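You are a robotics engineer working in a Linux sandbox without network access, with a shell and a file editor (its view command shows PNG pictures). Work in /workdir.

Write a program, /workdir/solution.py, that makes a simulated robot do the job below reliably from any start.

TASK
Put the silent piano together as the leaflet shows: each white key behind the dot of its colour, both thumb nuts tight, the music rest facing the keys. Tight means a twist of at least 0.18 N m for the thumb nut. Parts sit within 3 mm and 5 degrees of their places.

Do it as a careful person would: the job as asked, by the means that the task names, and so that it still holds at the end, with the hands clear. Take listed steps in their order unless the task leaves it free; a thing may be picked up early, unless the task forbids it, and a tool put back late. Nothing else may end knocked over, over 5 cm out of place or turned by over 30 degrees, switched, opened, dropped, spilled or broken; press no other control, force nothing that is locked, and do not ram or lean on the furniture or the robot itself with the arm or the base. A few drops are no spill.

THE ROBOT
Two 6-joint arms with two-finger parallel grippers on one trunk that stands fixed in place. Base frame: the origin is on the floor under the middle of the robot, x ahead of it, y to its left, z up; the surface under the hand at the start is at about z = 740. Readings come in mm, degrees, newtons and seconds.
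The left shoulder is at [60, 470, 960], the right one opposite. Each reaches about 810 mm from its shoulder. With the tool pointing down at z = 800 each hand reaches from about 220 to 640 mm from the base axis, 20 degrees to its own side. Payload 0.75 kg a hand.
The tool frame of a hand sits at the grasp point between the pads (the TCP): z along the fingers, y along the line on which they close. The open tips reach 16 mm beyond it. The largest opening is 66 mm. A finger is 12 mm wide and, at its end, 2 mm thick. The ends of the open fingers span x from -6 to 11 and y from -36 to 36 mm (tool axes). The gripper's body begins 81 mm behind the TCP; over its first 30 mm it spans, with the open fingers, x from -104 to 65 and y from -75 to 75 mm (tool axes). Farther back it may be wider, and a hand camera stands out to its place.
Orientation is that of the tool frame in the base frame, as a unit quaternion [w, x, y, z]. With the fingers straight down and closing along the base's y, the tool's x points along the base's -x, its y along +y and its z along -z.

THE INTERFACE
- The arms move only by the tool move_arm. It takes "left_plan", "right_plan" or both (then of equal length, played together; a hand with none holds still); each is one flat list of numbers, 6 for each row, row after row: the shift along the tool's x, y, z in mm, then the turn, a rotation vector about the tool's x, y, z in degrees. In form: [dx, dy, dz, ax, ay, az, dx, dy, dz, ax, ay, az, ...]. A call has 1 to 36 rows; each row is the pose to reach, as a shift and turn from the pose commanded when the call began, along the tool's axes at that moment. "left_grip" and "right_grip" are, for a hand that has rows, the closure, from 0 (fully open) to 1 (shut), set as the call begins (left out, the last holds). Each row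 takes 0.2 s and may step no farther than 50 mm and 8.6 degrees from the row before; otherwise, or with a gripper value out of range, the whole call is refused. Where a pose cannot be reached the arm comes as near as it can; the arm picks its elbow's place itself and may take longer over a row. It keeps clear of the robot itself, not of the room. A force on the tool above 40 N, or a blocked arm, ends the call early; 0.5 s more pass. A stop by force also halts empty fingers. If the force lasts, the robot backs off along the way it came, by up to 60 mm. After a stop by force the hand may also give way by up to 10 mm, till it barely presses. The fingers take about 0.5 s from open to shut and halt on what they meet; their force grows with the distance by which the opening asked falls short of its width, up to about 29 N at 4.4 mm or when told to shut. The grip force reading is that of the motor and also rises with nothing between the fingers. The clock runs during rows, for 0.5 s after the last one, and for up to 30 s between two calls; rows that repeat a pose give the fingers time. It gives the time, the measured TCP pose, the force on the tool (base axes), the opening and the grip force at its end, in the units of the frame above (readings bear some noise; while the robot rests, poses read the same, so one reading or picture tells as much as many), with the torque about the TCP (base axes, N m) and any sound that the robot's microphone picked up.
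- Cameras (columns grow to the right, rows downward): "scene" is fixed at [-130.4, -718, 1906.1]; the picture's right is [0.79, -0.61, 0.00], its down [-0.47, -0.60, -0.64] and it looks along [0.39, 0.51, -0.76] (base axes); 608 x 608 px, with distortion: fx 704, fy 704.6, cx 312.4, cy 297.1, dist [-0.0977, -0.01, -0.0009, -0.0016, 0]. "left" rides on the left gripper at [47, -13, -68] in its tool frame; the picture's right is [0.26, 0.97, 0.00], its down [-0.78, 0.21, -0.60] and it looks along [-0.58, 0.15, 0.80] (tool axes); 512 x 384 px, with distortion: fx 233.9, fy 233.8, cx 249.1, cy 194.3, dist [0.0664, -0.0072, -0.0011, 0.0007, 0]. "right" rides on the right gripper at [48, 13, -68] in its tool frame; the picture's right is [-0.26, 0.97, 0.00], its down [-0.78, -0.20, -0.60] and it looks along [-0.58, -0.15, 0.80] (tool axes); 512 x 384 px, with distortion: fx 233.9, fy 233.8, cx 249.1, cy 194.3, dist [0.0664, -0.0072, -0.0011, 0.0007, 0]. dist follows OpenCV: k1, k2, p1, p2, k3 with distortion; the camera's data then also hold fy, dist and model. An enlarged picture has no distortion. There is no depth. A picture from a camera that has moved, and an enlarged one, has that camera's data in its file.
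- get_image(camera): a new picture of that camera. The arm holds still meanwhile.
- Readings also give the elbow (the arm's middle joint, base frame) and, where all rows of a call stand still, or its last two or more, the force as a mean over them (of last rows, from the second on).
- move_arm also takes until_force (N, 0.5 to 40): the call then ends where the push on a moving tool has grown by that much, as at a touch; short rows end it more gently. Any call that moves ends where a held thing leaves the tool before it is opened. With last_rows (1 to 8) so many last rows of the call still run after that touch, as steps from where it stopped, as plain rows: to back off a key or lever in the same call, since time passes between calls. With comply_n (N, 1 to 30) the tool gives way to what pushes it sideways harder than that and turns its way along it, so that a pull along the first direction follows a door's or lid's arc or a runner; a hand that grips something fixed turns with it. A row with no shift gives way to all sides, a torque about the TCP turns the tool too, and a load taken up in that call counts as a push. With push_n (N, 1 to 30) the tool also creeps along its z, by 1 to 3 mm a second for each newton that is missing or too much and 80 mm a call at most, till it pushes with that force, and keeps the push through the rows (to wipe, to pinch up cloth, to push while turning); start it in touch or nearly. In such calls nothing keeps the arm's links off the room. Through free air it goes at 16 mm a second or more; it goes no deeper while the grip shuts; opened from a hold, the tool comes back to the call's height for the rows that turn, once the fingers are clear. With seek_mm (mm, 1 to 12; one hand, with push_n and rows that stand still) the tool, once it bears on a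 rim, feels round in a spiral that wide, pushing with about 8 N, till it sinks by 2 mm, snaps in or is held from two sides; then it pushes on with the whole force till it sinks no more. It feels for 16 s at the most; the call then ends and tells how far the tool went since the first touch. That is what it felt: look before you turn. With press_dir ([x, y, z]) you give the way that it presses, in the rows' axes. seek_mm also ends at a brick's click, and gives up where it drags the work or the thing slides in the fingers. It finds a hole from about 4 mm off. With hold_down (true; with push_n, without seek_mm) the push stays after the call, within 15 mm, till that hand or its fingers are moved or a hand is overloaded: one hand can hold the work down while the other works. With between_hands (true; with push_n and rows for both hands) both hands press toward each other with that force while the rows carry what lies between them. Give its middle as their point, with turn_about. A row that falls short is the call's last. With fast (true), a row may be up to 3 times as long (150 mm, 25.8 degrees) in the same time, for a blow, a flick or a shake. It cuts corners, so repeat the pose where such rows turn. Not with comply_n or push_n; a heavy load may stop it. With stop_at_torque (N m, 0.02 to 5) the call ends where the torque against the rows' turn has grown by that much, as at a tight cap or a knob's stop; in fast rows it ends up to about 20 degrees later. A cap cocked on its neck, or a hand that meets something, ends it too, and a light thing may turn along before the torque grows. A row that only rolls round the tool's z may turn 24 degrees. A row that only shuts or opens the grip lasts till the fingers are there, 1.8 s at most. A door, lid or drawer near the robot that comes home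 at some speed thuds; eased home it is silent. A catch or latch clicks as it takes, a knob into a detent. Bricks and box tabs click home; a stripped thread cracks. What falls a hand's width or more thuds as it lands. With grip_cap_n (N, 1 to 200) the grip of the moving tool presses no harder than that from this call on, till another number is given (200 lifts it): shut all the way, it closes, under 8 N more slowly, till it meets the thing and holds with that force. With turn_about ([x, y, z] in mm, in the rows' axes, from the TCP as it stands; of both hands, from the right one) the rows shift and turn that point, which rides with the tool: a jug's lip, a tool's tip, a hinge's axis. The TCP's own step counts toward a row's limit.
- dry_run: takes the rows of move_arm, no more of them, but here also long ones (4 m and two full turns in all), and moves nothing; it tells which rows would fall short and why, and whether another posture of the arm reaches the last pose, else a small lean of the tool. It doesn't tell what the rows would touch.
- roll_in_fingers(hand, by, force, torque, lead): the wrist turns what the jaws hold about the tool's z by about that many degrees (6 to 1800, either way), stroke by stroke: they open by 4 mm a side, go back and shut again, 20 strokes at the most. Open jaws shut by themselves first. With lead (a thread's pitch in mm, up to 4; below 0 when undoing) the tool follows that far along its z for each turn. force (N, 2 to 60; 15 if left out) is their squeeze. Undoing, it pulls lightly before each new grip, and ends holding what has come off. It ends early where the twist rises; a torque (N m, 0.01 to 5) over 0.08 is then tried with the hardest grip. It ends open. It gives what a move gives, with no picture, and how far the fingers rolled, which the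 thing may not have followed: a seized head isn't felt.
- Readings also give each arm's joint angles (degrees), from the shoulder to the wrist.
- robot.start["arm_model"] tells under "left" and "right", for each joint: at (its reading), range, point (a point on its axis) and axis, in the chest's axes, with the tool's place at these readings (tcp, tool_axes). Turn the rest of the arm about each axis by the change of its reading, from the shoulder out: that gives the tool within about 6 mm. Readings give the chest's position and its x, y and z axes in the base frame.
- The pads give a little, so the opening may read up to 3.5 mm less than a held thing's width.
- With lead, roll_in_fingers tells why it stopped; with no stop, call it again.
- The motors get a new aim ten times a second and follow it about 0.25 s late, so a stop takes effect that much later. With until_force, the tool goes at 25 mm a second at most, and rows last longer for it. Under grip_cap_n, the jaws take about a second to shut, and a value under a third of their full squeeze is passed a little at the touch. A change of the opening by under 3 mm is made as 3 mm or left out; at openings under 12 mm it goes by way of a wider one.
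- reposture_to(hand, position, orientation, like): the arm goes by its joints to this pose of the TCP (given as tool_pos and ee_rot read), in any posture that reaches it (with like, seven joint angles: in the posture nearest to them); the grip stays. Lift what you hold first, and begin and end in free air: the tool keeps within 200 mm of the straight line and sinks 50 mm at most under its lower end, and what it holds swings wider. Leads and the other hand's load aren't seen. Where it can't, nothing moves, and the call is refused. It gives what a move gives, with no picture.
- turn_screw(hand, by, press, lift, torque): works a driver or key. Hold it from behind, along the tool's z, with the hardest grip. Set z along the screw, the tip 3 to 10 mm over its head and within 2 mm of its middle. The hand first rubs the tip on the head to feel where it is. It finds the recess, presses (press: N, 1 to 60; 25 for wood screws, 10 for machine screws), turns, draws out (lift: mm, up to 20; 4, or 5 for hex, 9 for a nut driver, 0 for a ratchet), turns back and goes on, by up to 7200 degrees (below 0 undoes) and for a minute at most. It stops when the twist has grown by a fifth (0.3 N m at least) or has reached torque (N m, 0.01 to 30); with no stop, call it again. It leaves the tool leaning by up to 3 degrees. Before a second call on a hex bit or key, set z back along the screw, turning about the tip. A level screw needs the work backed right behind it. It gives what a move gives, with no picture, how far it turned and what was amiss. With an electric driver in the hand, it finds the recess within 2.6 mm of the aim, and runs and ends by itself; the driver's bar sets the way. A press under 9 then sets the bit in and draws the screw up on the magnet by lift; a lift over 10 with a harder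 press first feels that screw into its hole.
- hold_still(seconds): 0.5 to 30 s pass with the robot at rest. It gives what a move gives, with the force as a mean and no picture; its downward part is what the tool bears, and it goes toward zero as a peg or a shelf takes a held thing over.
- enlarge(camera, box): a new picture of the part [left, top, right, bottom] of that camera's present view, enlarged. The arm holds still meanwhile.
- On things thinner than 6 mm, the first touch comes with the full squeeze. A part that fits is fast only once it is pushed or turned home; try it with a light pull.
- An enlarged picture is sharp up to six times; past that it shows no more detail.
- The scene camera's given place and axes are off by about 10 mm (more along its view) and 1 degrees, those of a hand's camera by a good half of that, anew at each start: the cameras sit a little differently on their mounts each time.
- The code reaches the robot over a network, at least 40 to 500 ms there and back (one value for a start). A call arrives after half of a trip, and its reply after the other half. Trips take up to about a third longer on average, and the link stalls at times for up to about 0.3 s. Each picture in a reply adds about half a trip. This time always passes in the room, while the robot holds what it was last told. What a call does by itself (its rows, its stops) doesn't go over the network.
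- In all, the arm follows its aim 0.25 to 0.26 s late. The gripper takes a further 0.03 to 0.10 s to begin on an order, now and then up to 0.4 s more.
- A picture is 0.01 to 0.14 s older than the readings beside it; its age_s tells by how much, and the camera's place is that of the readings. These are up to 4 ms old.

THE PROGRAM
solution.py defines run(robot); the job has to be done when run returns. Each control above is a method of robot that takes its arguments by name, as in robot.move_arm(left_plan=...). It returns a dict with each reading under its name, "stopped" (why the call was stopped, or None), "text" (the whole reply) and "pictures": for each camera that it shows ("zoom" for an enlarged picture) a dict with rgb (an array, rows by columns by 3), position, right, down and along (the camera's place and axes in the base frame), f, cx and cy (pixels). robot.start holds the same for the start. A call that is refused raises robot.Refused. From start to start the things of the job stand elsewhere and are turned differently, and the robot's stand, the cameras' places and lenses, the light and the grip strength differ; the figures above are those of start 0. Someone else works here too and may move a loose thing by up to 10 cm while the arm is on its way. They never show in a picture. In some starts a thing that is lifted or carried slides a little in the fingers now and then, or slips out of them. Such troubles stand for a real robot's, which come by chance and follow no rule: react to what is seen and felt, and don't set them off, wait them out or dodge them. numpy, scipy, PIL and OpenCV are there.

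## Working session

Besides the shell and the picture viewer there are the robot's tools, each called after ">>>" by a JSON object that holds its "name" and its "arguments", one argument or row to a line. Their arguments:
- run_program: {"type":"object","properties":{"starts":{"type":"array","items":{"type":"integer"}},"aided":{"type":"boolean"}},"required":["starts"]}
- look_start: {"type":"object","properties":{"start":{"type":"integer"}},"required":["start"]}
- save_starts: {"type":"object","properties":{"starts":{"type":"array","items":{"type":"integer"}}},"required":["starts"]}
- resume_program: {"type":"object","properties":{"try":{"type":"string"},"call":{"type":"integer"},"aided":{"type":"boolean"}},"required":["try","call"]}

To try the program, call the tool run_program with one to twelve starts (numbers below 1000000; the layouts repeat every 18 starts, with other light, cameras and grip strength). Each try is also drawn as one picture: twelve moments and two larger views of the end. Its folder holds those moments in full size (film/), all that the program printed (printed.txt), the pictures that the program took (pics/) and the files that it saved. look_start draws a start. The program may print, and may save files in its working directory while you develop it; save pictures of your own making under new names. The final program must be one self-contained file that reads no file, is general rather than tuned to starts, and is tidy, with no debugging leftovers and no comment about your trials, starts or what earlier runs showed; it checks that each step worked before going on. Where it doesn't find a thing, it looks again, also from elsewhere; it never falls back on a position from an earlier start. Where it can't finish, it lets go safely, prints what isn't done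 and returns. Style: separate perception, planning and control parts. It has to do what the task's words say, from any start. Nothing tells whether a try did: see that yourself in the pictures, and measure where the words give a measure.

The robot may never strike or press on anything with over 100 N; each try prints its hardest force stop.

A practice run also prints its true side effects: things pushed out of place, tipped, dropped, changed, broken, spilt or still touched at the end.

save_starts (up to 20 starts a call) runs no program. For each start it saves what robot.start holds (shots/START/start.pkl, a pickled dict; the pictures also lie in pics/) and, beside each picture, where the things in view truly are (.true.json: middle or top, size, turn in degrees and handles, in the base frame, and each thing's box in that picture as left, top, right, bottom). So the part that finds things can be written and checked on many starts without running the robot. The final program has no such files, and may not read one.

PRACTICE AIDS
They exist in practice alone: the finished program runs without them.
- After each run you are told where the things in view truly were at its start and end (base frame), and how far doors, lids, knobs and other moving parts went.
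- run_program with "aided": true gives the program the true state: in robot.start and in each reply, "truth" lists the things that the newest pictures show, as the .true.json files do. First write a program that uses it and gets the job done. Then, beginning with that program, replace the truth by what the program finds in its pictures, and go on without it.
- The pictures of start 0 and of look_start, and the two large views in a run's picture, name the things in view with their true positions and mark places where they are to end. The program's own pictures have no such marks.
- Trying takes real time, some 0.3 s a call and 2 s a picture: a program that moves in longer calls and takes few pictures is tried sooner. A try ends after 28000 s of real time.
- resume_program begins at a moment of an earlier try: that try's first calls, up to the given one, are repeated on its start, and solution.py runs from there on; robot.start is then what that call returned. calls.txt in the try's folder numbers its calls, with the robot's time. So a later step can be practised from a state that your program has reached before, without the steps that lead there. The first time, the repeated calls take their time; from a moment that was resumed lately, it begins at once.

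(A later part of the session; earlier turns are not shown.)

```bash
cd /workdir; cat src/d_scene.py
```

```text
# ======================================================================
# Perception: calibrating the arms, and keeping track of the parts
# ======================================================================

class Calibration:
    """Finds the arms' errors from repeated sightings of parts that lie still on the table."""

    PRIOR = np.array([0.5, 0.5, 0.5, 1.4, 1.6, 2.0, 4.0, 5.0, 4.0, 0.4, 0.4, 0.4, 2.0, 2.0, 2.5, 0.3, 0.5, 0.1])
    MODEL_ERROR = spread_of(0.3, 0.3, 0.5, 0.2, 0.2, 0.1)
    PLANAR = [0, 1, 5]

    def __init__(self, chains):
        self.chains, self.landmarks, self.sightings = chains, [], []
        self.covariance = np.diag(np.tile(self.PRIOR, 2) ** 2)

    def new_landmark(self, T):
        self.landmarks.append(level(T))
        self.covariance = np.pad(self.covariance, (0, 3))
        self.covariance[-3:, -3:] = spread_of(30, 30, 10)
        return len(self.landmarks) - 1

    def add(self, picture, landmark, fit):
        values, axes = np.linalg.eigh(fit.information)
        values = np.maximum(values, 1e-6)
        noise = axes @ np.diag(1 / values) @ axes.T + self.MODEL_ERROR
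        seen = inverse(picture.pose) @ fit.pose
        offset = axes @ (axes.T @ fit.gradient / values)
        self.sightings.append((picture.hand, picture.q, landmark, seen, np.linalg.inv(np.linalg.cholesky(noise)), offset))

    def slopes(self, hand, q, T, landmark=None):
        """How a thing at T seems to move, in its own axes, with each unknown."""
        chain, first = self.chains[hand], 18 * HANDS.index(hand)
        slopes = np.zeros((6, len(self.covariance)))
        slopes[:, first:first + 18] = -adjoint(inverse(T) @ chain.camera(q)) @ chain.sensitivity(q)
        if landmark is not None:
            slopes[self.PLANAR, 36 + 3 * landmark + np.arange(3)] = 1
        return slopes

    def spread(self, hand, q, T, landmark=None):
        slopes = self.slopes(hand, q, T, landmark)
        return slopes @ self.covariance @ slopes.T

    def doubt(self, hand):
        """The standard deviation (mm) of a camera's place on its hand, the worst way."""
        first = 18 * HANDS.index(hand) + 6
        return np.sqrt(np.linalg.eigvalsh(self.covariance[first:first + 3, first:first + 3])[-1])

    def solve(self):
        stiffness = np.r_[np.tile(self.PRIOR, 2), np.full(3 * len(self.landmarks), 50.0)] ** -2
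        for round_ in range(4):
            errors = np.concatenate([self.chains[hand].errors for hand in HANDS])
            normal, pull = np.diag(stiffness), stiffness * np.pad(errors, (0, len(stiffness) - 36))
            for hand, q, landmark, seen, root, offset in self.sightings:
                T = self.landmarks[landmark]
                miss = root @ (to_vector(inverse(self.chains[hand].camera(q) @ seen) @ T) + offset)
                slopes = root @ self.slopes(hand, q, T, landmark)
                weight = 1 / (1 + miss @ miss / 12) if round_ else 1.0
                normal += weight * slopes.T @ slopes
                pull += weight * slopes.T @ miss
            self.covariance = np.linalg.inv(normal)
            step = -self.covariance @ pull
            for hand, change in zip(HANDS, step[:36].reshape(2, 18)):
                self.chains[hand].errors += change
            for index, (x, y, yaw) in enumerate(step[36:].reshape(-1, 3)):
                self.landmarks[index] = self.landmarks[index] @ shift(x, y) @ turn("z", yaw)


Lie = namedtuple("Lie", "pose shape template")


class Part:
    """A thing of the kit. `pose` is None while it is not known where it is."""

    def __init__(self, name, kind, shape, grasps=(), note=None):
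        self.name, self.kind, self.note, self.shape, self.template = name, kind, note, shape, Template(shape)
        self.grasps = [grasp for grasp in grasps if not shape.contains(apply(grasp.hold, hand_points(grasp.opening)[1]), 4).any()]
        self.failures, self.relays, self.misses = Counter(), 0, 0
        self.pose = self.last_pose = self.landmark = None
        self.holder = self.grasp = self.in_hand = self.seat = self.stud = None

    @cached_property
    def lies(self):
        """The ways in which the part may come to rest after a fall."""
        poses = self.shape.lies()
        return [Lie(T, shape, Template(shape)) for T, shape in zip(poses, map(self.shape.moved, poses))]

    def nearest_lie(self, up):
        """The way of lying that comes nearest to having this direction of the part up."""
        return max(self.lies, key=lambda lie: lie.pose[2, :3] @ up)

    def touch(self, grasp):
        """The hold that has the shut fingertips on the part's face, over the place of a grasp."""
        tips = apply(grasp.hold @ PAD, (0, 0, 0))
        depth = cast([(self.shape, np.eye(4))], tips + 1e3 * grasp.outward, -1e3 * grasp.outward[None])[0][0]
        return pose(1e3 * (1 - min(depth, 1)) * grasp.outward) @ grasp.hold

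    def loose(self):
        return self.pose is not None and not (self.holder or self.seat or self.stud)

    def flat(self):
        """Whether it stands on the table the right way up."""
        return stands_flat(self.pose)

    def lose(self):
        self.last_pose = self.last_pose if self.pose is None else self.pose
        self.pose = self.holder = None

    def covers(self, points, margin=0.0):
        """Which points lie over the part, seen from above."""
        local = apply(inverse(self.pose), points) - self.shape.middle
        return (np.abs(local[..., :2]) < self.shape.extent[:2] + margin).all(-1)


class TableMap:
    """Where the table top is, and what stands tall behind the bed (the leaflet)."""

    CELL = 5.0
    XS, YS = np.arange(100.0, 1000.0, CELL), np.arange(-850.0, 850.0, CELL)
    CELLS = grid(XS, YS, [TABLE_Z])

    def __init__(self, pictures, scene):
        bare = np.zeros(len(self.CELLS), bool)
        for picture in pictures:
            picture.pose = scene.chains[picture.hand].camera(picture.q)
            bare |= (picture.odds()[TABLE][picture.cells(picture.pixels_of(self.CELLS))] > 0.5) \
                & (np.linalg.norm(self.CELLS - picture.pose[:3, 3], axis=1) < 750)
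        bare = cv2.morphologyEx(self.image(bare), cv2.MORPH_OPEN, np.ones((3, 3), np.uint8))
        parts = self.image(np.any([part.covers(self.CELLS, 18) for part in scene.parts if part.pose is not None], axis=0))
        _, labels = cv2.connectedComponents(bare | parts)
        patch = np.isin(labels, labels[parts > 0])
        top = np.zeros_like(bare)
        cv2.fillConvexPoly(top, cv2.convexHull(cv2.findNonZero(bare * patch)), 1)
        self.inland = self.CELL * (cv2.distanceTransform(top, cv2.DIST_L2, 3) - cv2.distanceTransform(1 - top, cv2.DIST_L2, 3))
        behind = self.CELLS - scene.bed.pose[:3, 3]
        unexplained = self.image((behind[:, 0] > 130) & (np.abs(behind[:, 1]) < 380)) & (1 - (bare | parts))
        tall = cv2.morphologyEx(unexplained, cv2.MORPH_OPEN, np.ones((9, 9), np.uint8))
        self.heights = np.minimum(5 * self.CELL * cv2.distanceTransform(tall, cv2.DIST_L2, 3), 450)

    def image(self, cells):
        return cells.reshape(len(self.XS), len(self.YS)).astype(np.uint8)

    def from_edge(self, points):
        """How far inside the table's edge points lie."""
        i = np.clip((points[..., 0] - self.XS[0]) / self.CELL + 0.5, 0, len(self.XS) - 1).astype(int)
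        j = np.clip((points[..., 1] - self.YS[0]) / self.CELL + 0.5, 0, len(self.YS) - 1).astype(int)
        return self.inland[i, j]


class Scene:
    """What is known of the table and the parts on it."""

    AT_REST = spread_of(2.0, 2.0, 0.7, 0.25, 0.25, 1.0)
    NUDGED = spread_of(7.0, 7.0, 0.7, 0.25, 0.25, 4.0)
    ROUGH = spread_of(3.0, 4.0, 0.1, 0.1, 0.1, 2.0)
    IN_FINGERS = spread_of(3.0, 1.0, 2.5, 1.0, 4.0, 1.0)
    SLIPS = (shift(), turn("y", 6), turn("y", -6), shift(x=5), shift(x=-5), shift(z=4), turn("y", 14), turn("y", -14))
    ON_PINS = spread_of(0.3, 0.3, 3.0, 1.5, 0.5, 0.15)
    ON_STUD = spread_of(0.5, 0.5, 1.0, 0.3, 0.3, 0.1)
    PERCHED = spread_of(3.0, 3.0, 5.0, 8.0, 3.0, 2.0)
    OFFERED = spread_of(3.0, 3.0, 3.0, 1.5, 1.5, 1.5)
    FALLEN = spread_of(4.0, 3.0, 0.7, 1.0, 0.5, 2.0)

    def __init__(self, chains):
        self.chains, self.calibration, self.table = chains, Calibration(chains), None
        self.bed, self.rail = Part("key bed", "bed", bed_shape()), Part("key rail", "rail", rail_shape(), rail_grasps())
        self.white_keys = [Part(f"{name} key", "white", white_key_shape(note), white_key_grasps(note), note)
                           for note, name in enumerate(DOT_NAMES)]
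        self.parts = [self.bed, *self.white_keys]
        self.parts += [Part("black key", "black", black_key_shape(), black_key_grasps()) for _ in BLACK_PINS]
        self.parts += [self.rail]
        self.parts += [Part("thumb nut", "nut", nut_shape(), nut_grasps()) for _ in range(2)]
        self.parts += [Part("music rest", "rest", rest_shape(), rest_grasps())]
        self.seats, self.hints, self.bad_spots = seats_on_bed(), [], []

    def missing(self):
        return [part for part in self.parts if part.pose is None]

    def held(self):
        return next((part for part in self.parts if part.holder), None)

    def open_seats(self, part):
        taken = [other.seat or other.stud for other in self.parts]
        return [seat for seat in self.seats if (seat.kind, seat.note) == (part.kind, part.note) and seat not in taken]

    def bodies(self, without=None):
        return [(part.shape, part.pose) for part in self.parts
                if part is not without and part.pose is not None and part.seat is None]

    def obstacles(self):
        """What the hands have to keep clear of; a lost part counts as lying where it was."""
        places = ((part, part.last_pose if part.pose is None else part.pose) for part in self.parts)
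        return [(part, T) for part, T in places if T is not None and not (part.holder or part.seat)]

    def join(self, part, seat):
        """Count a part as seated: from now on it is a piece of the bed's shape."""
        part.seat, part.stud, self.bed.misses = seat, None, 0
        self.bed.shape = bed_shape([other for other in self.parts if other.seat])
        self.bed.template = Template(self.bed.shape)

    # ----- from afar -----

    def track(self, picture, part, spread):
        """Fit a part near where it is thought to be. Returns the fit if it is good, and
        whether the picture shows that the part is gone."""
        if part.template.support(picture, part.pose)[0].max() < 0.3:
            return None, False
        blur = np.sqrt(spread[0, 0] + spread[1, 1] + 4 * spread[5, 5])
        start = part.template.polish(picture, part.pose, spread) if blur > 4 else None
        fit = Fit(picture, part.shape, part.pose, spread, self.bodies(part), start)
        shown, agreement = part.template.support(picture, fit.pose)
        if fit.share > 0.55 and agreement > 0.2:
            return fit, False
        return None, shown.mean() > 0.5 and len(fit.edges.ids) > 25 and fit.share < 0.35 and agreement < 0

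    def explained(self, model, T):
        """Whether a part at T would lie largely where known parts are."""
        spots = apply(T, model.template.points[model.template.materials != TABLE])
        return sum(part.covers(spots, 3).mean() for part in self.parts if part.loose()) > 0.35

    def forget_twins(self):
        """Two parts that turn out to lie at one place were one part, seen twice: look for both anew."""
        pairs = combinations([part for part in self.parts if part.loose() and part.flat()], 2)
        for twins in [(a, b) for a, b in pairs if a.kind == b.kind and gap(a.pose, b.pose)[0] < 9]:
            for part in twins:
                part.pose = part.last_pose = None

    def next_hint(self):
        """The corners of the likeliest thing that was glimpsed and is still unexplained."""
        kinds = [part.kind for part in self.missing()]
        self.hints = [(count, model, T) for count, model, T in self.hints if model.kind in kinds and not self.explained(model, T)]
        if not self.hints:
            return None
        _, model, T = max(self.hints, key=lambda hint: hint[0])
        self.hints = [hint for hint in self.hints if gap(hint[2], T)[0] > 25]
        return apply(T, model.shape.middle + model.shape.extent * grid((-1, 0, 1), (-1, 0, 1), (-1, 1)))

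    def likelihood(self, points):
        """How likely a missing part is to lie at each point: near where it was, else around the bed."""
        centre = (self.bed.last_pose if self.bed.pose is None else self.bed.pose)[:3, 3]
        odds = np.exp(-(((points - centre) / (330, 650, np.inf)) ** 2).sum(1))
        for part in self.missing():
            if part.last_pose is not None:
                odds += 30 * np.exp(-(((points - apply(part.last_pose, part.shape.middle)) / (120, 120, np.inf)) ** 2).sum(1))
        return odds

    def still_open(self, picture, points):
        """How much doubt a picture leaves about what lies at each point."""
        pixels = picture.pixels_of(points)
        shown = picture.shows(pixels, 12) & (np.linalg.norm(points - picture.pose[:3, 3], axis=1) < 500)
        busy = cv2.blur(np.float32(picture.odds()[IVORY:].max(0) > 0.3), (17, 17))[picture.cells(pixels)] > 0.15
        known = np.any([part.covers(points, 15) for part in self.parts if part.loose()] or [shown & False], axis=0)
        return np.where(shown, np.where(busy & ~known, 0.65, 0.2), 1.0)

    def identify(self, picture, model, guess):
        """Fit a part like `model` near a guess. Returns the fit and, for a white key, its note if that shows:
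        of the one that the dot names and those of like hue, the one whose shape fits best."""
        spread = self.ROUGH * (4 if model is self.bed else 1) + self.calibration.spread(picture.hand, picture.q, guess)
        start = model.template.polish(picture, guess, spread)
        note = dot_colour(picture, start) if model.kind == "white" else None
        rivals = [model] if note is None else [self.white_keys[(note + step) % 8] for step in (0, -1, 1)]
        fits = {part: Fit(picture, part.shape, guess, 4 * spread, self.bodies(part), start) for part in rivals}
        best = max(fits, key=lambda part: fits[part].merit() * (1.0 if part is rivals[0] else 0.8))
        return fits[best], None if note is None else best.note

    def discover(self, picture, kind):
        """Look all over a picture for the missing parts of a kind; yields each with its fit.

        What looks right but isn't shown well enough is noted as a hint for the next view,
        and so is the former place of a white key that turns up elsewhere.
        """
        missing = [part for part in self.missing() if part.kind == kind]
        known = [part for part in self.parts if part.loose()]

        def free(places):
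            near = np.linalg.norm(places - picture.pose[:3, 3], axis=1) < 620
            return near & ~np.any([part.covers(places) for part in known] or [~near], axis=0)

        model = self.white_keys[1] if kind == "white" else missing[0]
        guesses = model.template.candidates(picture, model.template.on_table(picture, free), len(missing) + (5 if kind == "rest" else 2))
        sightings = [self.identify(picture, model, guess) for guess in guesses if not self.explained(model, guess)]
        for fit, note in sorted(sightings, key=lambda sighting: -sighting[0].credit()):
            waiting = [part for part in missing if part.pose is None]
            if not waiting or self.explained(model, fit.pose):
                continue
            part = next((part for part in waiting + [key for key in self.white_keys if key in known and note is not None]
                         if part.note == note), None)
            shown, agreement = (part or model).template.support(picture, fit.pose)
            if part and fit.pinned and fit.share > 0.58 and agreement > 0.3 and shown.min() > 0.3 and shown.mean() > 0.45:
                self.hints += [(fit.count, part, part.pose)] * (part in known)
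                part.pose = fit.pose
                yield part, fit
            elif fit.count > 30 and fit.share > 0.4 and agreement > 0.5:
                self.hints.append((fit.count, model, fit.pose))

    def study(self, picture):
        """Use a picture of the untouched table to calibrate the arms and to find the parts."""
        calibration = self.calibration
        for kinds in (("bed",), STEPS):
            self.place(picture)
            for part in [part for part in self.parts if part.kind in kinds and part.pose is not None]:
                spread = calibration.spread(picture.hand, picture.q, part.pose, part.landmark)
                fit, gone = self.track(picture, part, 2 * spread + self.AT_REST / 4)
                if fit:
                    calibration.add(picture, part.landmark, fit)
                elif gone:
                    part.lose()
            for kind in kinds:
                if any(part.kind == kind for part in self.missing()) and (kind == "bed" or self.bed.pose is not None):
                    for part, fit in self.discover(picture, kind):
                        part.landmark = calibration.new_landmark(fit.pose)
                        calibration.add(picture, part.landmark, fit)
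            calibration.solve()
        self.place(picture)

    def place(self, picture):
        """Bring the parts and a picture's camera up to date with the calibration."""
        for part in self.parts:
            if part.pose is not None:
                part.pose = self.calibration.landmarks[part.landmark]
        self.forget_twins()
        picture.place(self.chains[picture.hand], int(4 + 3 * self.calibration.doubt(picture.hand)))

    def watch(self, picture, but=None):
        """Check the loose parts that a picture shows; tells whether one of them is gone."""
        missing = self.missing()
        for part in [part for part in self.parts if part.loose() and part.flat() and part is not but]:
            fit, gone = self.track(picture, part, self.AT_REST)
            if gone:
                part.lose()
            elif fit and fit.pinned and but is None:
                part.pose = level(fit.pose)
        return self.missing() != missing

    def review(self, picture):
        """Use a picture, once the arms are calibrated, to see what has moved and what was missing."""
        self.watch(picture)
        self.forget_twins()
        for kind in ("bed",) + STEPS:
            for part in [part for part in self.missing() if part.kind == kind]:
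                if part.pose is None and (kind == "bed" or part.last_pose is None):
                    list(self.discover(picture, kind))
                elif part.pose is None and self.bed.pose is not None:
                    self.find_again(picture, part)

    def find_again(self, picture, part):
        """Look for a lost part, which may lie any way up: on the table, on other things or on its pins."""
        news, relief, guesses = picture.news(self.bodies()), Relief(self, without=[part]), []

        def near(places):
            return np.linalg.norm(places - picture.pose[:3, 3], axis=1) < 620

        for lie in part.lies:
            last = part.last_pose @ inverse(lie.pose)
            for batches, spread in ((lie.template.on_table(news, near), self.FALLEN), (relief.draped(lie.shape, last), self.PERCHED)):
                guesses += [(lie, T, spread) for T in lie.template.candidates(news, batches, 2)]
        fits = [self.fit_lying(picture, news, part, *guess) for guess in guesses]
        fits = [fit for fit in fits if self.plausible(picture, news, part, fit)]
        if fits:
            fits += self.fits_any_way_up(picture, news, part, max(fits, key=Fit.credit).pose)
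        fits += self.fits_on_pins(picture, part, part.last_pose)
        fit = max((fit for fit in fits if self.plausible(picture, news, part, fit)), key=Fit.credit, default=None)
        if fit is not None and fit.share > 0.65 and part.template.support(picture, fit.pose)[0].min() > 0.5:
            part.pose = fit.pose
        elif fit is not None:
            self.hints.append((fit.count, part, fit.pose))

    def fits_on_pins(self, picture, part, T):
        """Fits of a part on the pins of the seats near T. Few edges show there, so a clean fit counts for more."""
        guesses = [(seat, seat.nearest(self.bed.pose, T)) for seat in self.open_seats(part)]
        fits = [self.close_fit(picture, part, raised(guess, share * seat.depth), self.ON_PINS)
                for seat, guess in guesses if gap(guess, T)[0] < 60 for share in (0, 0.4, 0.8)]
        for fit in fits:
            fit.prior = 2.6 if fit.share > 0.8 else 1.0
        return fits

    def fit_lying(self, picture, news, part, lie, T, spread):
        """Fit a part that lies in a certain way, with that way's axes within `spread` of T."""
        start, to_part = lie.template.polish(news, T, spread), adjoint(inverse(lie.pose))
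        fit = self.close_fit(picture, part, T @ lie.pose, to_part @ spread @ to_part.T, start @ lie.pose)
        fit.prior = (1.0 if lie is part.lies[0] else 0.87) * (0.92 if spread is self.PERCHED else 1.0)
        return fit

    def fits_any_way_up(self, picture, news, part, T):
        """Fits of a part in all its ways of lying, at about the place that the pose T gives it."""
        axes = T @ inverse(part.nearest_lie(T[2, :3]).pose)
        places = [(axes, self.PERCHED)] + [(level(axes), self.NUDGED)] * int(axes[2, 3] < TABLE_Z + 12)
        if part.kind == "nut":
            places += [(places[-1][0] @ turn("z", yaw), self.NUDGED) for yaw in range(30, 180, 30)]
        return [self.fit_lying(picture, news, part, lie, *place) for lie in part.lies for place in places]

    def plausible(self, picture, news, part, fit):
        """Whether a fit shows a lost part rather than something known."""
        lie = part.nearest_lie(fit.pose[2, :3])
        T = fit.pose @ inverse(lie.pose)
        inside = apply(T, lie.template.points[lie.template.materials != TABLE] - 5 * UP)
        overlap = max((shape.contains(apply(inverse(at), inside), 0).mean() for shape, at in self.bodies()), default=0)
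        ends = part.shape.middle + part.shape.extent * np.array([(0, -1, 0), (0, 1, 0)])
        double = any(np.abs(picture.pixels_of(apply(other.pose, ends)) - picture.pixels_of(apply(fit.pose, ends))).max() < 9
                     for other in self.parts if other.loose() and other.kind == part.kind)
        dotted = part.kind == "white" and lie is part.lies[0]
        least_agreement = -0.2 if fit.count > 60 and fit.share > 0.85 else 0.3
        return fit.pinned and fit.count > 18 and fit.share > 0.45 and overlap < 0.3 and not double \
            and lie.template.support(news, T)[1] > least_agreement \
            and not (dotted and dot_colour(picture, fit.pose) not in (None, part.note))

    def pinned_seat(self, part):
        """The seat whose pins a loose part has in its holes, if there is one."""
        for seat in self.open_seats(part):
            offsets = seat.offsets(self.bed.pose, part.pose)
            if np.abs(offsets[:, :2]).max() < 2 and offsets[:, 2].max() < seat.depth - 4 and lean_of(part.pose) < 15:
                return seat
        return None

    # ----- from close by -----

    def close_fit(self, picture, part, guess, spread, start=None):
        return Fit(picture, part.shape, guess, spread, self.bodies(part), start, (8.0, 4.0, 2.0, 1.5))

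    def refit(self, picture, part, guess, spread, start=None):
        """A close fit if it is a good one, else None."""
        fit = self.close_fit(picture, part, guess, spread, start)
        return fit if fit.count >= 25 and fit.share > 0.5 else None

    def confirm(self, picture, part):
        """Sharpen the pose of a part that lies still; it is lost if the picture shows that it isn't there."""
        fit = self.refit(picture, part, level(part.pose), self.AT_REST) if part.flat() else None
        if fit is None or fit.share < 0.85:
            unmoved = self.close_fit(picture, part, part.pose, self.AT_REST)
            others = [unmoved, *self.fits_any_way_up(picture, picture, part, part.pose), *self.fits_on_pins(picture, part, part.pose)]
            fit = max((other for other in others if other.share > 0.55 and other.merit() > (1.1 * fit.merit() if fit else 18)),
                      key=Fit.credit, default=fit)
            if fit is None and (len(unmoved.edges.ids) > 45 or unmoved.share < 0.4):
                part.lose()
                raise Trouble(f"the {part.name} isn't where it was")
        part.pose = part.pose if fit is None else fit.pose

    def sight_offered(self, picture, part):
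        """Sharpen the pose of a part in one hand as the other hand's camera sees it."""
        lie = part.nearest_lie(apply(inverse(part.pose), picture.pose[:3, 3]))
        fit = max(self.close_fit(picture, part, part.pose, self.OFFERED),
                  self.fit_lying(picture, picture, part, lie, part.pose @ inverse(lie.pose), self.OFFERED), key=Fit.merit)
        if fit.count >= 25 and fit.share > 0.5:
            part.pose = fit.pose

    def follow_bed(self, picture):
        """Follow the bed, which the work shifts a little, as far as a picture shows it."""
        bed, guess = self.bed, level(self.bed.pose)
        fit = self.close_fit(picture, bed, guess, self.AT_REST)
        if fit.share < 0.5 and len(fit.edges.ids) > 70:
            nudged = self.close_fit(picture, bed, guess, self.NUDGED, bed.template.polish(picture, guess, self.NUDGED))
            if nudged.share > 0.45 and nudged.merit() > 1.5 * fit.merit():
                fit = nudged
            elif fit.share < 0.3 and not bed.misses:
                bed.misses += 1
                bed.lose()
                raise Trouble("the key bed isn't where it was")
        if fit.count >= 25 and fit.share > 0.4:
            bed.pose = fit.pose

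    def measure_hold(self, picture, part):
        """See how a part lies in the fingers; it counts as lying as before unless the picture shows otherwise."""
        tool = self.chains[picture.hand].tool(picture.q)
        guess, to_part = tool @ part.in_hand, adjoint(inverse(part.in_hand) @ PAD)
        spread = to_part @ self.IN_FINGERS @ to_part.T
        fit = self.refit(picture, part, guess, spread / 12)
        for slip in self.SLIPS:
            if fit is None or fit.share < 0.88:
                other = self.refit(picture, part, guess, spread, tool @ PAD @ slip @ inverse(PAD) @ part.in_hand)
                if other and other.merit() > (1.1 * fit.merit() + 4 if fit else 30):
                    fit = other
        part.pose = guess if fit is None else fit.pose
        part.in_hand = inverse(tool) @ part.pose

    def above_seat(self, picture, part, seat):
        """How far a part that was let go stands above its seat at its highest hole; None if it isn't seen on its pins."""
        self.follow_bed(picture)
        guess = seat.nearest(self.bed.pose, part.pose)
        fits = [self.close_fit(picture, part, guess, self.ON_PINS, raised(guess, share * seat.depth)) for share in (0, 0.3, 0.6)]
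        fits = [fit for fit in fits if fit.count >= 14 and fit.share > (0.5 if fit.count >= 25 else 0.85)]
        if not fits:
            return None
        part.pose = max(fits, key=Fit.merit).pose
        return seat.offsets(self.bed.pose, part.pose)[:, 2].max()

    def height_on_stud(self, picture, nut, height):
        """How high a nut, thought to be about `height` above its seat, rides on its stud; None if it doesn't show there."""
        nut.pose = raised(self.bed.pose @ nut.stud.pose, height)
        self.follow_bed(picture)
        nut.pose = raised(self.bed.pose @ nut.stud.pose, height)
        fit = self.refit(picture, nut, nut.pose, self.ON_STUD)
        if fit is None:
            return None
        nut.pose = fit.pose
        return nut.stud.offsets(self.bed.pose, nut.pose)[0, 2]
```

```bash
cd /workdir; cat src/f_moves.py; sed -n 255,364p src/b_parts.py
```

```text
# ======================================================================
# Planning: which hand takes which part how, and where it puts it
# ======================================================================

Hold = namedtuple("Hold", "hand grasp hold cost")
Pick = namedtuple("Pick", "part hand grasp cost spot")
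Delivery = namedtuple("Delivery", "pose seat lift")
Exchange = namedtuple("Exchange", "pose hand grasp cost")
Slide = namedtuple("Slide", "goal hand grasp cost")
HOVER = 36.0
STANDOFF = 110.0
LEAST_STROKE = 60
NUT_CLEAR = NUT_SIZE + 20
RELAY_COST = 1.5
TRIES_PER_HOLD = 3


def strain(chain, tools, margin=3.0):
    """How hard tool poses, and those just above them, are to reach: 0 at ease, infinite out of reach."""
    q = chain.joints(np.stack([tools, raised(tools, HOVER)]))
    stretch = np.maximum(52 - q[..., 2], 0) / 20
    cramp = np.maximum(14 - np.minimum(q - chain.LOW, chain.HIGH - q)[..., [0, 1, 3, 4, 5]], 0) / 12
    cost = stretch ** 2 + (cramp ** 2).sum(-1)
    return np.where((chain.slack(q) > margin) & (q[..., 2] > 19 + 2 * margin), cost, np.inf).max(0)


def stroke_range(chain, relief, axis, hold):
    """How far (degrees) a hand that holds a nut can swing about its upright `axis`, clockwise and back."""
    limits = []
    for sign in (-1, 1):
        angles = sign * np.arange(0.0, 330.0, 5.0)
        tools = np.stack([axis @ turn("z", angle) @ hold for angle in angles])
        q, room = chain.joints(raised(tools, 8)), relief.room(tools, hand_points(round(NUT_CLEAR))[1])
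        good = (chain.slack(q) > 2) & (q[:, 2] > min(26, q[0, 2] - 4)) & (room > min(6, room[0] - 1))
        good[1:] &= np.abs(np.diff(q, axis=0)).max(1) < 20
        limits.append(angles[max(np.argmin(np.r_[good, False]) - 1, 0)])
    return limits


class Planner:
    """Chooses grasps and places for the scene as it stands."""

    SPOTS = np.stack([shift(x, y, TABLE_Z) @ turn("z", yaw) for x, y, yaw
                      in grid(np.arange(225.0, 620, 26), np.arange(-420.0, 421, 28), np.arange(0.0, 360, 30))])
    BESIDE_BED = np.stack([turn("z", side) @ shift(x, y) @ turn("z", yaw) for side, x, y, yaw
                           in grid((0, 180), np.arange(-160.0, 161, 20), np.arange(156.0, 200, 5), (0, 90, 180, 270))])

    MEETINGS = np.stack([shift(x, y, TABLE_Z + z) @ turn("z", yaw) @ turn("x", roll) for x, y, z, yaw, roll
                         in grid((290, 340, 390, 440), (-110, 0, 110), (100, 140, 180), (-20, 0, 20, 160, 180, 200), range(0, 360, 15))])

    def __init__(self, scene):
        self.scene, self.chains, self.relief = scene, scene.chains, Relief(scene)
        self.known_takers = {}

    def seating(self, part, hand, grasp, hold, margin=3.0):
        """The best way to seat a part that is held so, and its cost."""
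        options = [(np.inf, None)]
        for seat in self.scene.open_seats(part) if grasp.exact else ():
            goals = seat.poses(self.scene.bed.pose)
            tools = raised(goals, min(seat.depth, 12)) @ hold
            costs = strain(self.chains[hand], tools, margin) + grasp.cost
            lifts = np.maximum(2.0 - self.relief.hand_room(goals @ hold, grasp.release), 0.0)
            costs[lifts > max(seat.depth - 5 - margin, 4 - margin)] = np.inf
            if part.kind == "nut":
                steps = LEAST_STROKE // 15
                costs = np.max([np.roll(costs, step) for step in range(steps + 1)], axis=0)
                roll = self.chains[hand].joints(tools)[:, 5]
                costs = costs + np.nan_to_num(roll + 170) / 600 + 2.5 * bool(grasp.tilt)
                costs[~(np.roll(roll, steps) > roll)] = np.inf
            best = costs.argmin()
            options.append((costs[best], Delivery(goals[best], seat, lifts[best])))
        return min(options, key=lambda option: option[0])

    def takers(self, part):
        """The hands and grasps that can seat a part, with their costs."""
        if (part.kind, part.note) not in self.known_takers:
            costs, takers = {}, []
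            for hand, grasp in product(HANDS, [grasp for grasp in part.grasps if grasp.exact]):
                key = (hand, grasp.tilt if part.kind == "nut" else grasp)
                if key not in costs:
                    costs[key] = self.seating(part, hand, grasp, grasp.hold)[0]
                takers.append(Hold(hand, grasp, grasp.hold, costs[key]))
            self.known_takers[part.kind, part.note] = [taker for taker in takers if taker.cost < np.inf]
        return self.known_takers[part.kind, part.note]

    def givers(self, part, without=()):
        """The hands and grasps that can lift a part from where it lies, with their costs."""
        relief = Relief(self.scene, without=[part, *without])
        facing = {grasp: part.pose[2, :3] @ grasp.outward for grasp in part.grasps if not (grasp.rescue and part.flat())}
        grasps = [grasp for grasp in facing if facing[grasp] > 0.6 and relief.hand_room(grasp.tool(part.pose), grasp.opening) > 1]
        givers = (Hold(hand, grasp, grasp.hold, strain(self.chains[hand], grasp.tool(part.pose)) + 0.3 * grasp.cost
                       + 4 * (1 - facing[grasp]) + part.failures[hand, grasp]) for hand, grasp in product(HANDS, grasps))
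        return [giver for giver in givers if giver.cost < np.inf]

    def direct(self, part):
        """The best way to take a part straight to its seat."""
        seating = {(taker.hand, taker.grasp): taker.cost for taker in self.takers(part)}
        picks = [Pick(part, hand, grasp, cost + seating.get((hand, grasp), np.inf), None)
                 for hand, grasp, _, cost in self.givers(part)]
        return min(picks, key=lambda pick: pick.cost, default=Pick(part, None, None, np.inf, None))

    def free_spots(self, part, relief):
        """Where on the table a part could lie, and what each place costs."""
        base = underside(part.shape)
        base = np.c_[base, np.ones(len(base))][base[:, 2] < 1]
        spots = np.concatenate([self.SPOTS, level(self.scene.bed.pose) @ self.BESIDE_BED])
        spots = self.SPOTS[::1 if part.holder else 12] if part.kind == "nut" else spots
        spots = spots[self.scene.table.from_edge(spots @ np.r_[part.shape.middle, 1]) > 20]
        spots = spots[self.scene.table.from_edge(base @ np.swapaxes(spots, 1, 2)).min(1) > 6]
        spots = spots[relief.room(spots, base[:, :3]) > -1]
        middles = (spots @ np.r_[part.shape.middle, 1])[:, :3]
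        tight = relief.room(spots, base[:, :3] + 8 * np.sign(base[:, :3] - part.shape.middle) * (1, 1, 0)) < -1
        costs = np.linalg.norm(middles - part.pose[:3, 3], axis=1) / 600 + 15 / self.scene.table.from_edge(middles) + 0.5 * tight
        return spots, costs + sum(3.0 * (np.linalg.norm(middles - spot, axis=1) < 90) for spot in self.scene.bad_spots)

    def relay(self, part, givers, without=(), reserved=(), takers=None):
        """The best spot on the table for one of the `givers` to leave a part for a hand that can seat it."""
        relief, takers = Relief(self.scene, [part, *without], reserved), takers or self.takers(part)
        spots, costs = self.free_spots(part, relief)
        best = Pick(part, None, None, np.inf, None)
        if not (givers and takers and len(spots)):
            return best
        give, take = (np.array([strain(self.chains[way.hand], spots @ way.hold) + way.cost for way in ways])
                      for ways in (givers, takers))

        def cheapest(ways, prices, spot, margin):
            free = (k for k in np.argsort(prices)[:np.isfinite(prices).sum()]
                    if relief.hand_room(spot @ ways[k].hold, ways[k].grasp.opening + margin) > 1)
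            return next(((ways[k], prices[k]) for k in free), (None, np.inf))

        bounds = costs + give.min(0) + take.min(0)
        for index in np.argsort(bounds):
            if bounds[index] >= best.cost - 0.1:
                break
            giver, price = cheapest(givers, give[:, index], spots[index], 0)
            cost = costs[index] + price + cheapest(takers, take[:, index], spots[index], 6)[1]
            if cost < best.cost:
                best = Pick(part, giver.hand, giver.grasp, cost, spots[index])
        return best

    def uncover(self, part):
        """The move that clears away a neighbour which keeps every hand from a part."""
        others = [other for other in self.scene.parts if other.kind in STEPS and other.loose() and other is not part]
        for other in sorted(others, key=lambda other: gap(other.pose, part.pose)[0])[:4]:
            if self.givers(part, [other]):
                pick = self.relay(other, self.givers(other), reserved=[(part.shape.padded(90, 90), part.pose)])
                if pick.spot is not None:
                    return pick
        raise Trouble(f"no hand can get at the {part.name}")

    def make_room(self, part):
        """The move that clears away what keeps a part from being taken or passed on."""
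        if not self.givers(part):
            return self.uncover(part)
        for kinds in (("nut",), ("nut", "rail"), STEPS):
            movable = [other for other in self.scene.parts if other.kind in kinds and other.loose() and other is not part]
            wish = self.relay(part, self.givers(part), movable)
            if wish.spot is not None:
                room = part.shape.padded(22, 10)
                outline = apply(wish.spot, underside(room))
                for other in sorted(movable, key=lambda other: -other.covers(outline, 10).sum())[:2]:
                    pick = self.relay(other, self.givers(other), reserved=[(room, wish.spot)])
                    if pick.spot is not None and other.covers(outline, 10).any():
                        return pick
        raise Trouble(f"no hand can get the {part.name} to its place")

    def next_pick(self, parts):
        """The part to fetch next, if need be only to pass it on by way of the table."""
        parts = sorted(parts, key=lambda part: abs(part.pose[1, 3]))
        best = min(map(self.direct, parts), key=lambda pick: pick.cost)
        for part in parts:
            toll = RELAY_COST * (1 + part.relays)
            if best.cost > min((taker.cost for taker in self.takers(part)), default=np.inf) + toll:
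                pick = self.relay(part, self.givers(part))
                if pick.cost + toll < best.cost:
                    return pick
        return best if best.cost < np.inf else self.make_room(parts[0])

    def rescue(self, part):
        """The best way to take up a part that has fallen over or onto something."""
        best = Pick(part, None, None, np.inf, None)
        for giver in sorted(self.givers(part), key=lambda giver: giver.cost + giver.grasp.quarter_turns)[:12]:
            cost = giver.cost + (self.exchange(part, giver).cost if giver.grasp.quarter_turns else 0.5 * giver.grasp.exact)
            if cost < best.cost:
                best = Pick(part, giver.hand, giver.grasp, cost, None)
        return best

    def inspection(self, part):
        """The hand and the grasp that come most easily over a part that is on its pins."""
        ways = [Hold(hand, grasp, grasp.hold, strain(self.chains[hand], grasp.tool(part.pose)) + grasp.cost)
                for hand, grasp in product(HANDS, part.grasps) if grasp.exact and self.relief.hand_room(grasp.tool(part.pose, 14), 0) > 0]
        return min(ways, key=lambda way: way.cost, default=Hold(None, None, None, np.inf))

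    def drag(self, part):
        """How a fingertip can drag a part that no grasp reaches: the hand, its pose on the part, and the shift."""
        relief, outline = Relief(self.scene, without=[part]), underside(part.shape)
        moves = np.stack([apply(turn("z", heading), (30, 0, 0)) for heading in range(0, 360, 30)])
        places = apply(part.pose, outline) + moves[:, None]
        crowding = np.minimum(relief.wide[relief.cells(places)], 30).mean(1) + 30 * (self.scene.table.from_edge(places).min(1) < 10)
        move = moves[np.argsort(crowding)[part.relays % 3]]
        tools = {grasp: part.pose @ part.touch(grasp) for grasp in part.grasps if part.pose[2, :3] @ grasp.outward > 0.6}
        costs = {(hand, grasp): strain(self.chains[hand], np.stack([tool, pose(move) @ tool])).max() + abs(grasp.tilt) / 30
                 + part.failures[hand, grasp] for hand, (grasp, tool) in product(HANDS, tools.items())
                 if relief.hand_room(np.stack([tool, pose(move) @ tool]), 0).min() > -2}
        if min(costs.values(), default=np.inf) == np.inf:
            raise Trouble(f"no hand can get at the {part.name}")
        hand, grasp = min(costs, key=costs.get)
        part.failures[hand, grasp] += 1
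        return hand, tools[grasp], move

    def exchange(self, part, giver):
        """Where and how the other hand can take a part over, from a face that is nearer to its top."""
        hand, best = HANDS[1 - HANDS.index(giver.hand)], Exchange(None, None, None, np.inf)
        poses = self.MEETINGS @ part.lies[0].pose
        costs = (poses[:, 2, 3] - TABLE_Z) / 200

        def effort(hand, grasp, hold):
            chain, tools = self.chains[hand], poses @ hold
            drawn_back = poses @ pose(STANDOFF * grasp.outward) @ hold
            outboard = np.sign(chain.shoulder[1]) * (poses[:, 1, :3] @ grasp.outward)
            able = (outboard > 0.4) & (chain.slack(chain.joints(drawn_back)) > 3)
            able[able] = self.relief.room(tools[able], hand_bulk()) > 20
            return np.where(able, strain(chain, tools), np.inf)

        costs = costs + effort(giver.hand, giver.grasp, giver.hold)
        costs[self.relief.room(poses, underside(part.shape)) < 30] = np.inf
        poses, costs = poses[costs < np.inf], costs[costs < np.inf]
        prices = {grasp: grasp.cost + 3 * grasp.quarter_turns + part.failures[hand, grasp] for grasp in part.grasps
                  if grasp.quarter_turns < giver.grasp.quarter_turns and (grasp.rescue or part.kind == "rest")}
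        for grasp in sorted(prices, key=prices.get) if len(poses) else ():
            if prices[grasp] + costs.min() < best.cost and hands_apart(giver.hold, grasp.hold):
                totals = costs + prices[grasp] + effort(hand, grasp, grasp.hold)
                if totals.min() < best.cost:
                    best = Exchange(poses[totals.argmin()], hand, grasp, totals.min())
        return best

    def delivery(self, part, due):
        """Where the held part goes: to its seat if that is `due` and the hand can get it there, else to the table."""
        hold = Hold(part.holder, part.grasp, inverse(part.in_hand), 0.0)
        cost, delivery = self.seating(part, *hold[:3], margin=0.0)
        if due and cost < np.inf and part.misses < TRIES_PER_HOLD:
            return delivery
        landing, takers = part.grasp.landing, None
        if not stands_flat(raised(landing, TABLE_Z)):
            takers = [Hold(hand, grasp, landing @ grasp.hold, grasp.cost) for hand, grasp in product(HANDS, part.grasps)
                      if grasp.rescue and landing[2, :3] @ grasp.outward > 0.7]
        hold = hold._replace(hold=landing @ hold.hold)
        spot = self.relay(part, [hold], takers=takers).spot
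        if spot is None and not stands_flat(part.last_pose):
            spot = self.relay(part, [hold], takers=[hold]).spot
        return Delivery(part.last_pose if spot is None else spot @ landing, None, 0.0)


class SlidePlanner(Planner):
    """Plans how the bed is slid over the table by its rail: within easy reach for the nuts, and back again."""

    MOVES = np.array([move for move in grid(np.arange(-180.0, 1, 15), np.arange(-330.0, 331, 15), [0]) if np.linalg.norm(move) > 25])
    CENTRE = np.array([0.0, 10.0])
    EASY_ELBOW, AT_HOME = 62.0, 22.0

    def __init__(self, scene):
        super().__init__(scene)
        self.start, self.rail = level(scene.bed.pose), scene.rail
        self.loose = [part for part in scene.parts if part.loose() and part is not scene.bed]
        self.fixed = Relief(scene, without=[scene.bed, *self.loose])

    def in_the_way(self, goal):
        """The loose parts that the bed would meet; None if it would meet anything else or leave the table."""
        rim = underside(self.scene.bed.shape.padded(8, 8))
        points = np.concatenate([apply(T, rim[rim[:, 2] < 1]) for T in stations(self.start, goal, 15)])
        points = points[~self.scene.bed.covers(points, 10)]
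        if (self.fixed.near[self.fixed.cells(points)] > 1).any() or (self.scene.table.from_edge(points) < -20).any():
            return None
        return [part for part in self.loose if part.covers(points, 8).any()]

    def handle(self, goal):
        """The hold on the rail that is within reach all the way and twists the bed the least."""
        push = unit((inverse(self.start) @ goal)[:2, 3])
        slides = [Slide(goal, None, None, np.inf)]
        for hand, grasp in product(HANDS, [grasp for grasp in self.rail.grasps if grasp.exact]):
            hold = self.rail.seat.pose @ grasp.hold
            tools, lever = np.stack([self.start, goal]) @ hold, apply(hold @ PAD, (0, 0, 0))[:2] - self.CENTRE
            cost = strain(self.chains[hand], tools).max() + abs(grasp.tilt - 10) / 50 + self.rail.failures[hand, grasp] \
                + abs(lever[0] * push[1] - lever[1] * push[0]) / 40 + (lever[0] / 90) ** 2 - lever @ push / 400
            if cost < slides[-1].cost and np.ptp(self.chains[hand].joints(tools), axis=0).max() < 90 \
                    and min(self.relief.hand_room(tools[0], grasp.opening), self.fixed.hand_room(tools[1], grasp.opening)) > 1:
                slides.append(Slide(goal, hand, grasp, cost))
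        return slides[-1]

    def clear_way(self, part, goal):
        """How a loose part can be laid aside, out of the bed's way and near the hand that the bed goes to."""
        hand = min(HANDS, key=lambda hand: np.linalg.norm(self.chains[hand].shoulder - goal[:3, 3]))
        upright = [Hold(hand, grasp, grasp.hold, 0.0) for grasp in part.grasps if grasp.exact and grasp.tilt == 0]
        reserved = [(self.scene.bed.shape.padded(24, 24), T) for T in stations(self.start, goal, 40)]
        return self.relay(part, self.givers(part), reserved=reserved, takers=upright if part.kind == "nut" else None)

    def best(self, goals, costs, worst):
        """The slide to the cheapest goal or, before that, the pick that clears its way; None if none costs under `worst`."""
        best, costs = None, costs + np.linalg.norm(goals[:, :3, 3] - self.start[:3, 3], axis=1) / 120
        for index in np.argsort(costs)[:60]:
            blockers = self.in_the_way(goals[index]) if costs[index] < worst - 0.2 else None
            cost = np.inf if blockers is None else costs[index] + sum(0.7 + 0.5 * part.relays for part in blockers)
            slide = self.handle(goals[index]) if cost < worst - 0.2 else None
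            if slide and cost + slide.cost / 2 < worst - 0.2:
                plan = self.clear_way(blockers[0], slide.goal) if blockers else slide
                best, worst = (plan, cost + slide.cost / 2) if plan.hand else (best, worst)
        return best

    def toward_hands(self, nuts):
        """What brings the open studs near enough for an upright hand; None if one of them is that near."""
        goals = pose(np.vstack([np.zeros(3), self.MOVES])) @ self.start
        tools = np.stack([goals @ seat.pose @ nuts[0].grasps[0].hold for seat in self.scene.open_seats(nuts[0])])
        givers, costs = [self.givers(nut) for nut in nuts], []
        for hand in HANDS:
            fetching = [min([RELAY_COST] + [way.cost + way.grasp.cost for way in ways if way.hand == hand]) for ways in givers]
            stretch = (np.maximum(self.EASY_ELBOW - np.nan_to_num(self.chains[hand].joints(tools)[..., 2]), 0) / 7) ** 2
            if stretch[:, 0].min() + min(fetching) < 1.5 or not any(givers):
                return None
            costs.append(np.minimum(stretch, 9.0).sum(0) + sum(fetching))
        costs = np.min(costs, axis=0)
        usable = [index for index in np.nonzero(costs < costs[0] - 0.4)[0] if self.in_the_way(goals[index]) is not None]
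        return self.best(goals[usable], costs[usable], costs[0] + 1.5)

    def homeward(self, home):
        """What brings the bed back to where it stood, or just short of that; None if it is there."""
        if gap(self.start, home)[0] < 1.7 * self.AT_HOME:
            return None
        offsets = grid((-self.AT_HOME, -self.AT_HOME / 2), (-self.AT_HOME / 2, 0, self.AT_HOME / 2), [0])
        return self.best(pose(offsets) @ home, np.abs(offsets[:, 1]) / 50, np.inf)
            ring = np.concatenate([np.linspace(a, c, 5), np.linspace(b, d, 5)])
            (ends if fraction < 0.6 else others).append(ring)
        others.append(levels[2])
    others += [grid((-25, 0, 22), np.linspace(-78, 78, 12), [-66]),
               grid((45, 65), (-26, 0, 26), [-62]),
               grid((-45, -60, -75, -90, -105), np.linspace(-33, 33, 5), [-88]),
               grid([-120], (-33, 0, 33), [-112])]
    return np.concatenate(ends), np.concatenate(others)


PAD = shift(3.6, 0, 15.5)


@lru_cache
def hand_bulk():
    """Points all through the room that a hand takes up with its wrist."""
    return np.concatenate([*hand_points(40), *carriage_corners(40),
                           grid(np.linspace(-104, 65, 9), np.linspace(-75, 75, 8), np.linspace(-85, -205, 7))])


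def hands_apart(first, second):
    """Whether two hands at these tool poses keep clear of each other."""
    distances, _ = KDTree(hand_bulk()).query(apply(inverse(first) @ second, hand_bulk()), distance_upper_bound=26)
    return np.isinf(distances).all()


class Grasp:
    """A way to hold a part: `hold` is the tool's pose in the part's axes. Only an `exact` one serves to seat it.

    The tips' place and the angles are given in `frame`, whose z points out of the face that the hand comes from.
    A part that is held from its side or bottom goes to the other hand, unless it can be laid down as in `landing`.
    """

    def __init__(self, tips, yaw, tilt, width, cost, pad=PAD, exact=True, frame=None, landing=None):
        hold = pointing(tips, yaw, tilt) @ inverse(pad)
        hold[2, 3] += tips[2] - apply(hold @ PAD, [(-4.7, 0, 0), (4.7, 0, 0)])[:, 2].min()
        self.rescue, frame = frame is not None, shift() if frame is None else frame
        self.hold, self.outward, self.landing = frame @ hold, frame[:3, 2], shift() if landing is None else landing
        self.quarter_turns = round(lean_of(frame) / 90) if landing is None else 0
        self.tilt, self.width, self.cost, self.exact = tilt, width, cost, exact
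        self.opening, self.release = max(width + 13, 24.0), max(width + 7, 16.0)

    def tool(self, T, back=0.0):
        """The tool's pose for a part at T, drawn back from it by so much."""
        return T @ pose(back * self.outward) @ self.hold


def rescue_grasps(middle, width, height, sides=(0, 90, 180, 270)):
    """Holds from all sides on a fallen part, at a cross-section whose `middle` has x along the part."""
    grasps, outboard = [], middle[:3, 0] @ middle[:3, 3]
    for side, yaw, tilt in product(sides, (0, 180), (-25, 0, 18, 33)):
        across, deep = (height, width) if side % 180 else (width, height)
        cost = abs(tilt - 10) / 50 + max(outboard * (-1 if yaw else 1) - 30, 0) / 40
        grasps += [Grasp((0, 0, deep / 2 - bite), yaw, tilt, across, cost + 2 * (bite < 6), exact=False, frame=middle @ turn("x", side))
                   for bite in (min(deep - 4, 12), 5.5)]
    return grasps


def key_rescues(sections):
    return [grasp for y, width, height in sections
            for grasp in rescue_grasps(shift(0, y, height / 2) @ turn("z", 90), width, height)]


def key_grasps(width, height, stations):
    return [Grasp((0, y, height), yaw, tilt, width, abs(y - 38) / 80 + abs(tilt - 20) / 50 + 0.4 * (yaw < 0))
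            for y in stations for yaw in (90, -90) for tilt in (-25, -12, 0, 12, 22, 30, 38)]


def white_key_grasps(note):
    head = [Grasp((head_offset(note), -100, 8.5), yaw, tilt, 22.5, 2.5) for yaw in (90, -90) for tilt in (-25, 0, 22, 35)]
    return key_grasps(stem_width(note), 8.5, (-68, -52, -36, -20, 22, 38, 54, 92)) + head \
        + key_rescues([(y, stem_width(note), KEY_HEIGHT) for y in (-65, -35, 20, 50, 90)])


@lru_cache
def black_key_grasps():
    return key_grasps(12.4, 9.5, (-72, -56, -40, -24, 22, 38, 54, 92)) \
        + key_rescues([(y, 12.4, 26.0 if y < 0 else KEY_HEIGHT) for y in (-62, -28, 22, 55, 92)])


def rail_grasps():
    by_peg = [Grasp((x, 0, RAIL_HEIGHT + 1.5), yaw, tilt, 6.0, 4.0, exact=False)
              for x in (-PEG_X, PEG_X) for yaw in (90, -90) for tilt in (-12, 0, 12)]
    fallen = [grasp for x in (-88, -25, 25, 88) for grasp in rescue_grasps(shift(x, 0, RAIL_HEIGHT / 2), 28.0, RAIL_HEIGHT)]
    return by_peg + fallen + [Grasp((x, 0, 3.0), yaw, tilt, 28.0, (x / 50) ** 2 + abs(tilt - 15) / 50)
                     for x in range(-80, 81, 20) for yaw in (0, 180) for tilt in (-25, -12, 0, 12, 22, 30, 38)]


def rest_grasps():
    by_ledge = [grasp for x in (-62, -30, 30, 62) for grasp in rescue_grasps(shift(x, 2, 5), 28.0, 10.0, [90])]
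    return by_ledge + [Grasp((x, 13, 66), yaw, tilt, 5.0, abs(x) / 100 + abs(tilt - 15) / 50)
            for x in (-55, -28, 0, 28, 55) for yaw in (0, 180) for tilt in (-30, -15, 0, 15, 30, 42, 52)]


def nut_rescues():
    """Holds across a fallen nut's rim by which one hand can lay it down a quarter turn nearer to upright."""
    grasps = []
    for side, (slant, height), yaw in product(range(0, 360, 30), ((45, 9.5), (90, 9.0), (135, 4.5)), (0, 180)):
        axes = shift(z=height) @ turn("z", side)
        landing = shift() if slant == 45 else shift(z=NUT_SIZE / 2) @ turn("y", -90) @ inverse(axes)
        grasps.append(Grasp((0, 0, -4.5), yaw, -4, NUT_SIZE, 12.0 * (slant > 45), exact=False,
                            frame=axes @ turn("y", slant), landing=landing))
    return grasps


@lru_cache
def nut_grasps():
    """An upright hand has the nut on its roll axis; a leaning one has it across the middle of the pads."""
    return [Grasp((0, 0, 3.5), yaw, -tilt, NUT_SIZE, tilt / 6 + bool(tilt), PAD @ shift(z=-2) if tilt else shift(z=15.5))
            for yaw in range(0, 360, 30) for tilt in (0, 8, 14, 20, 26, 32, 37)] + nut_rescues()
```

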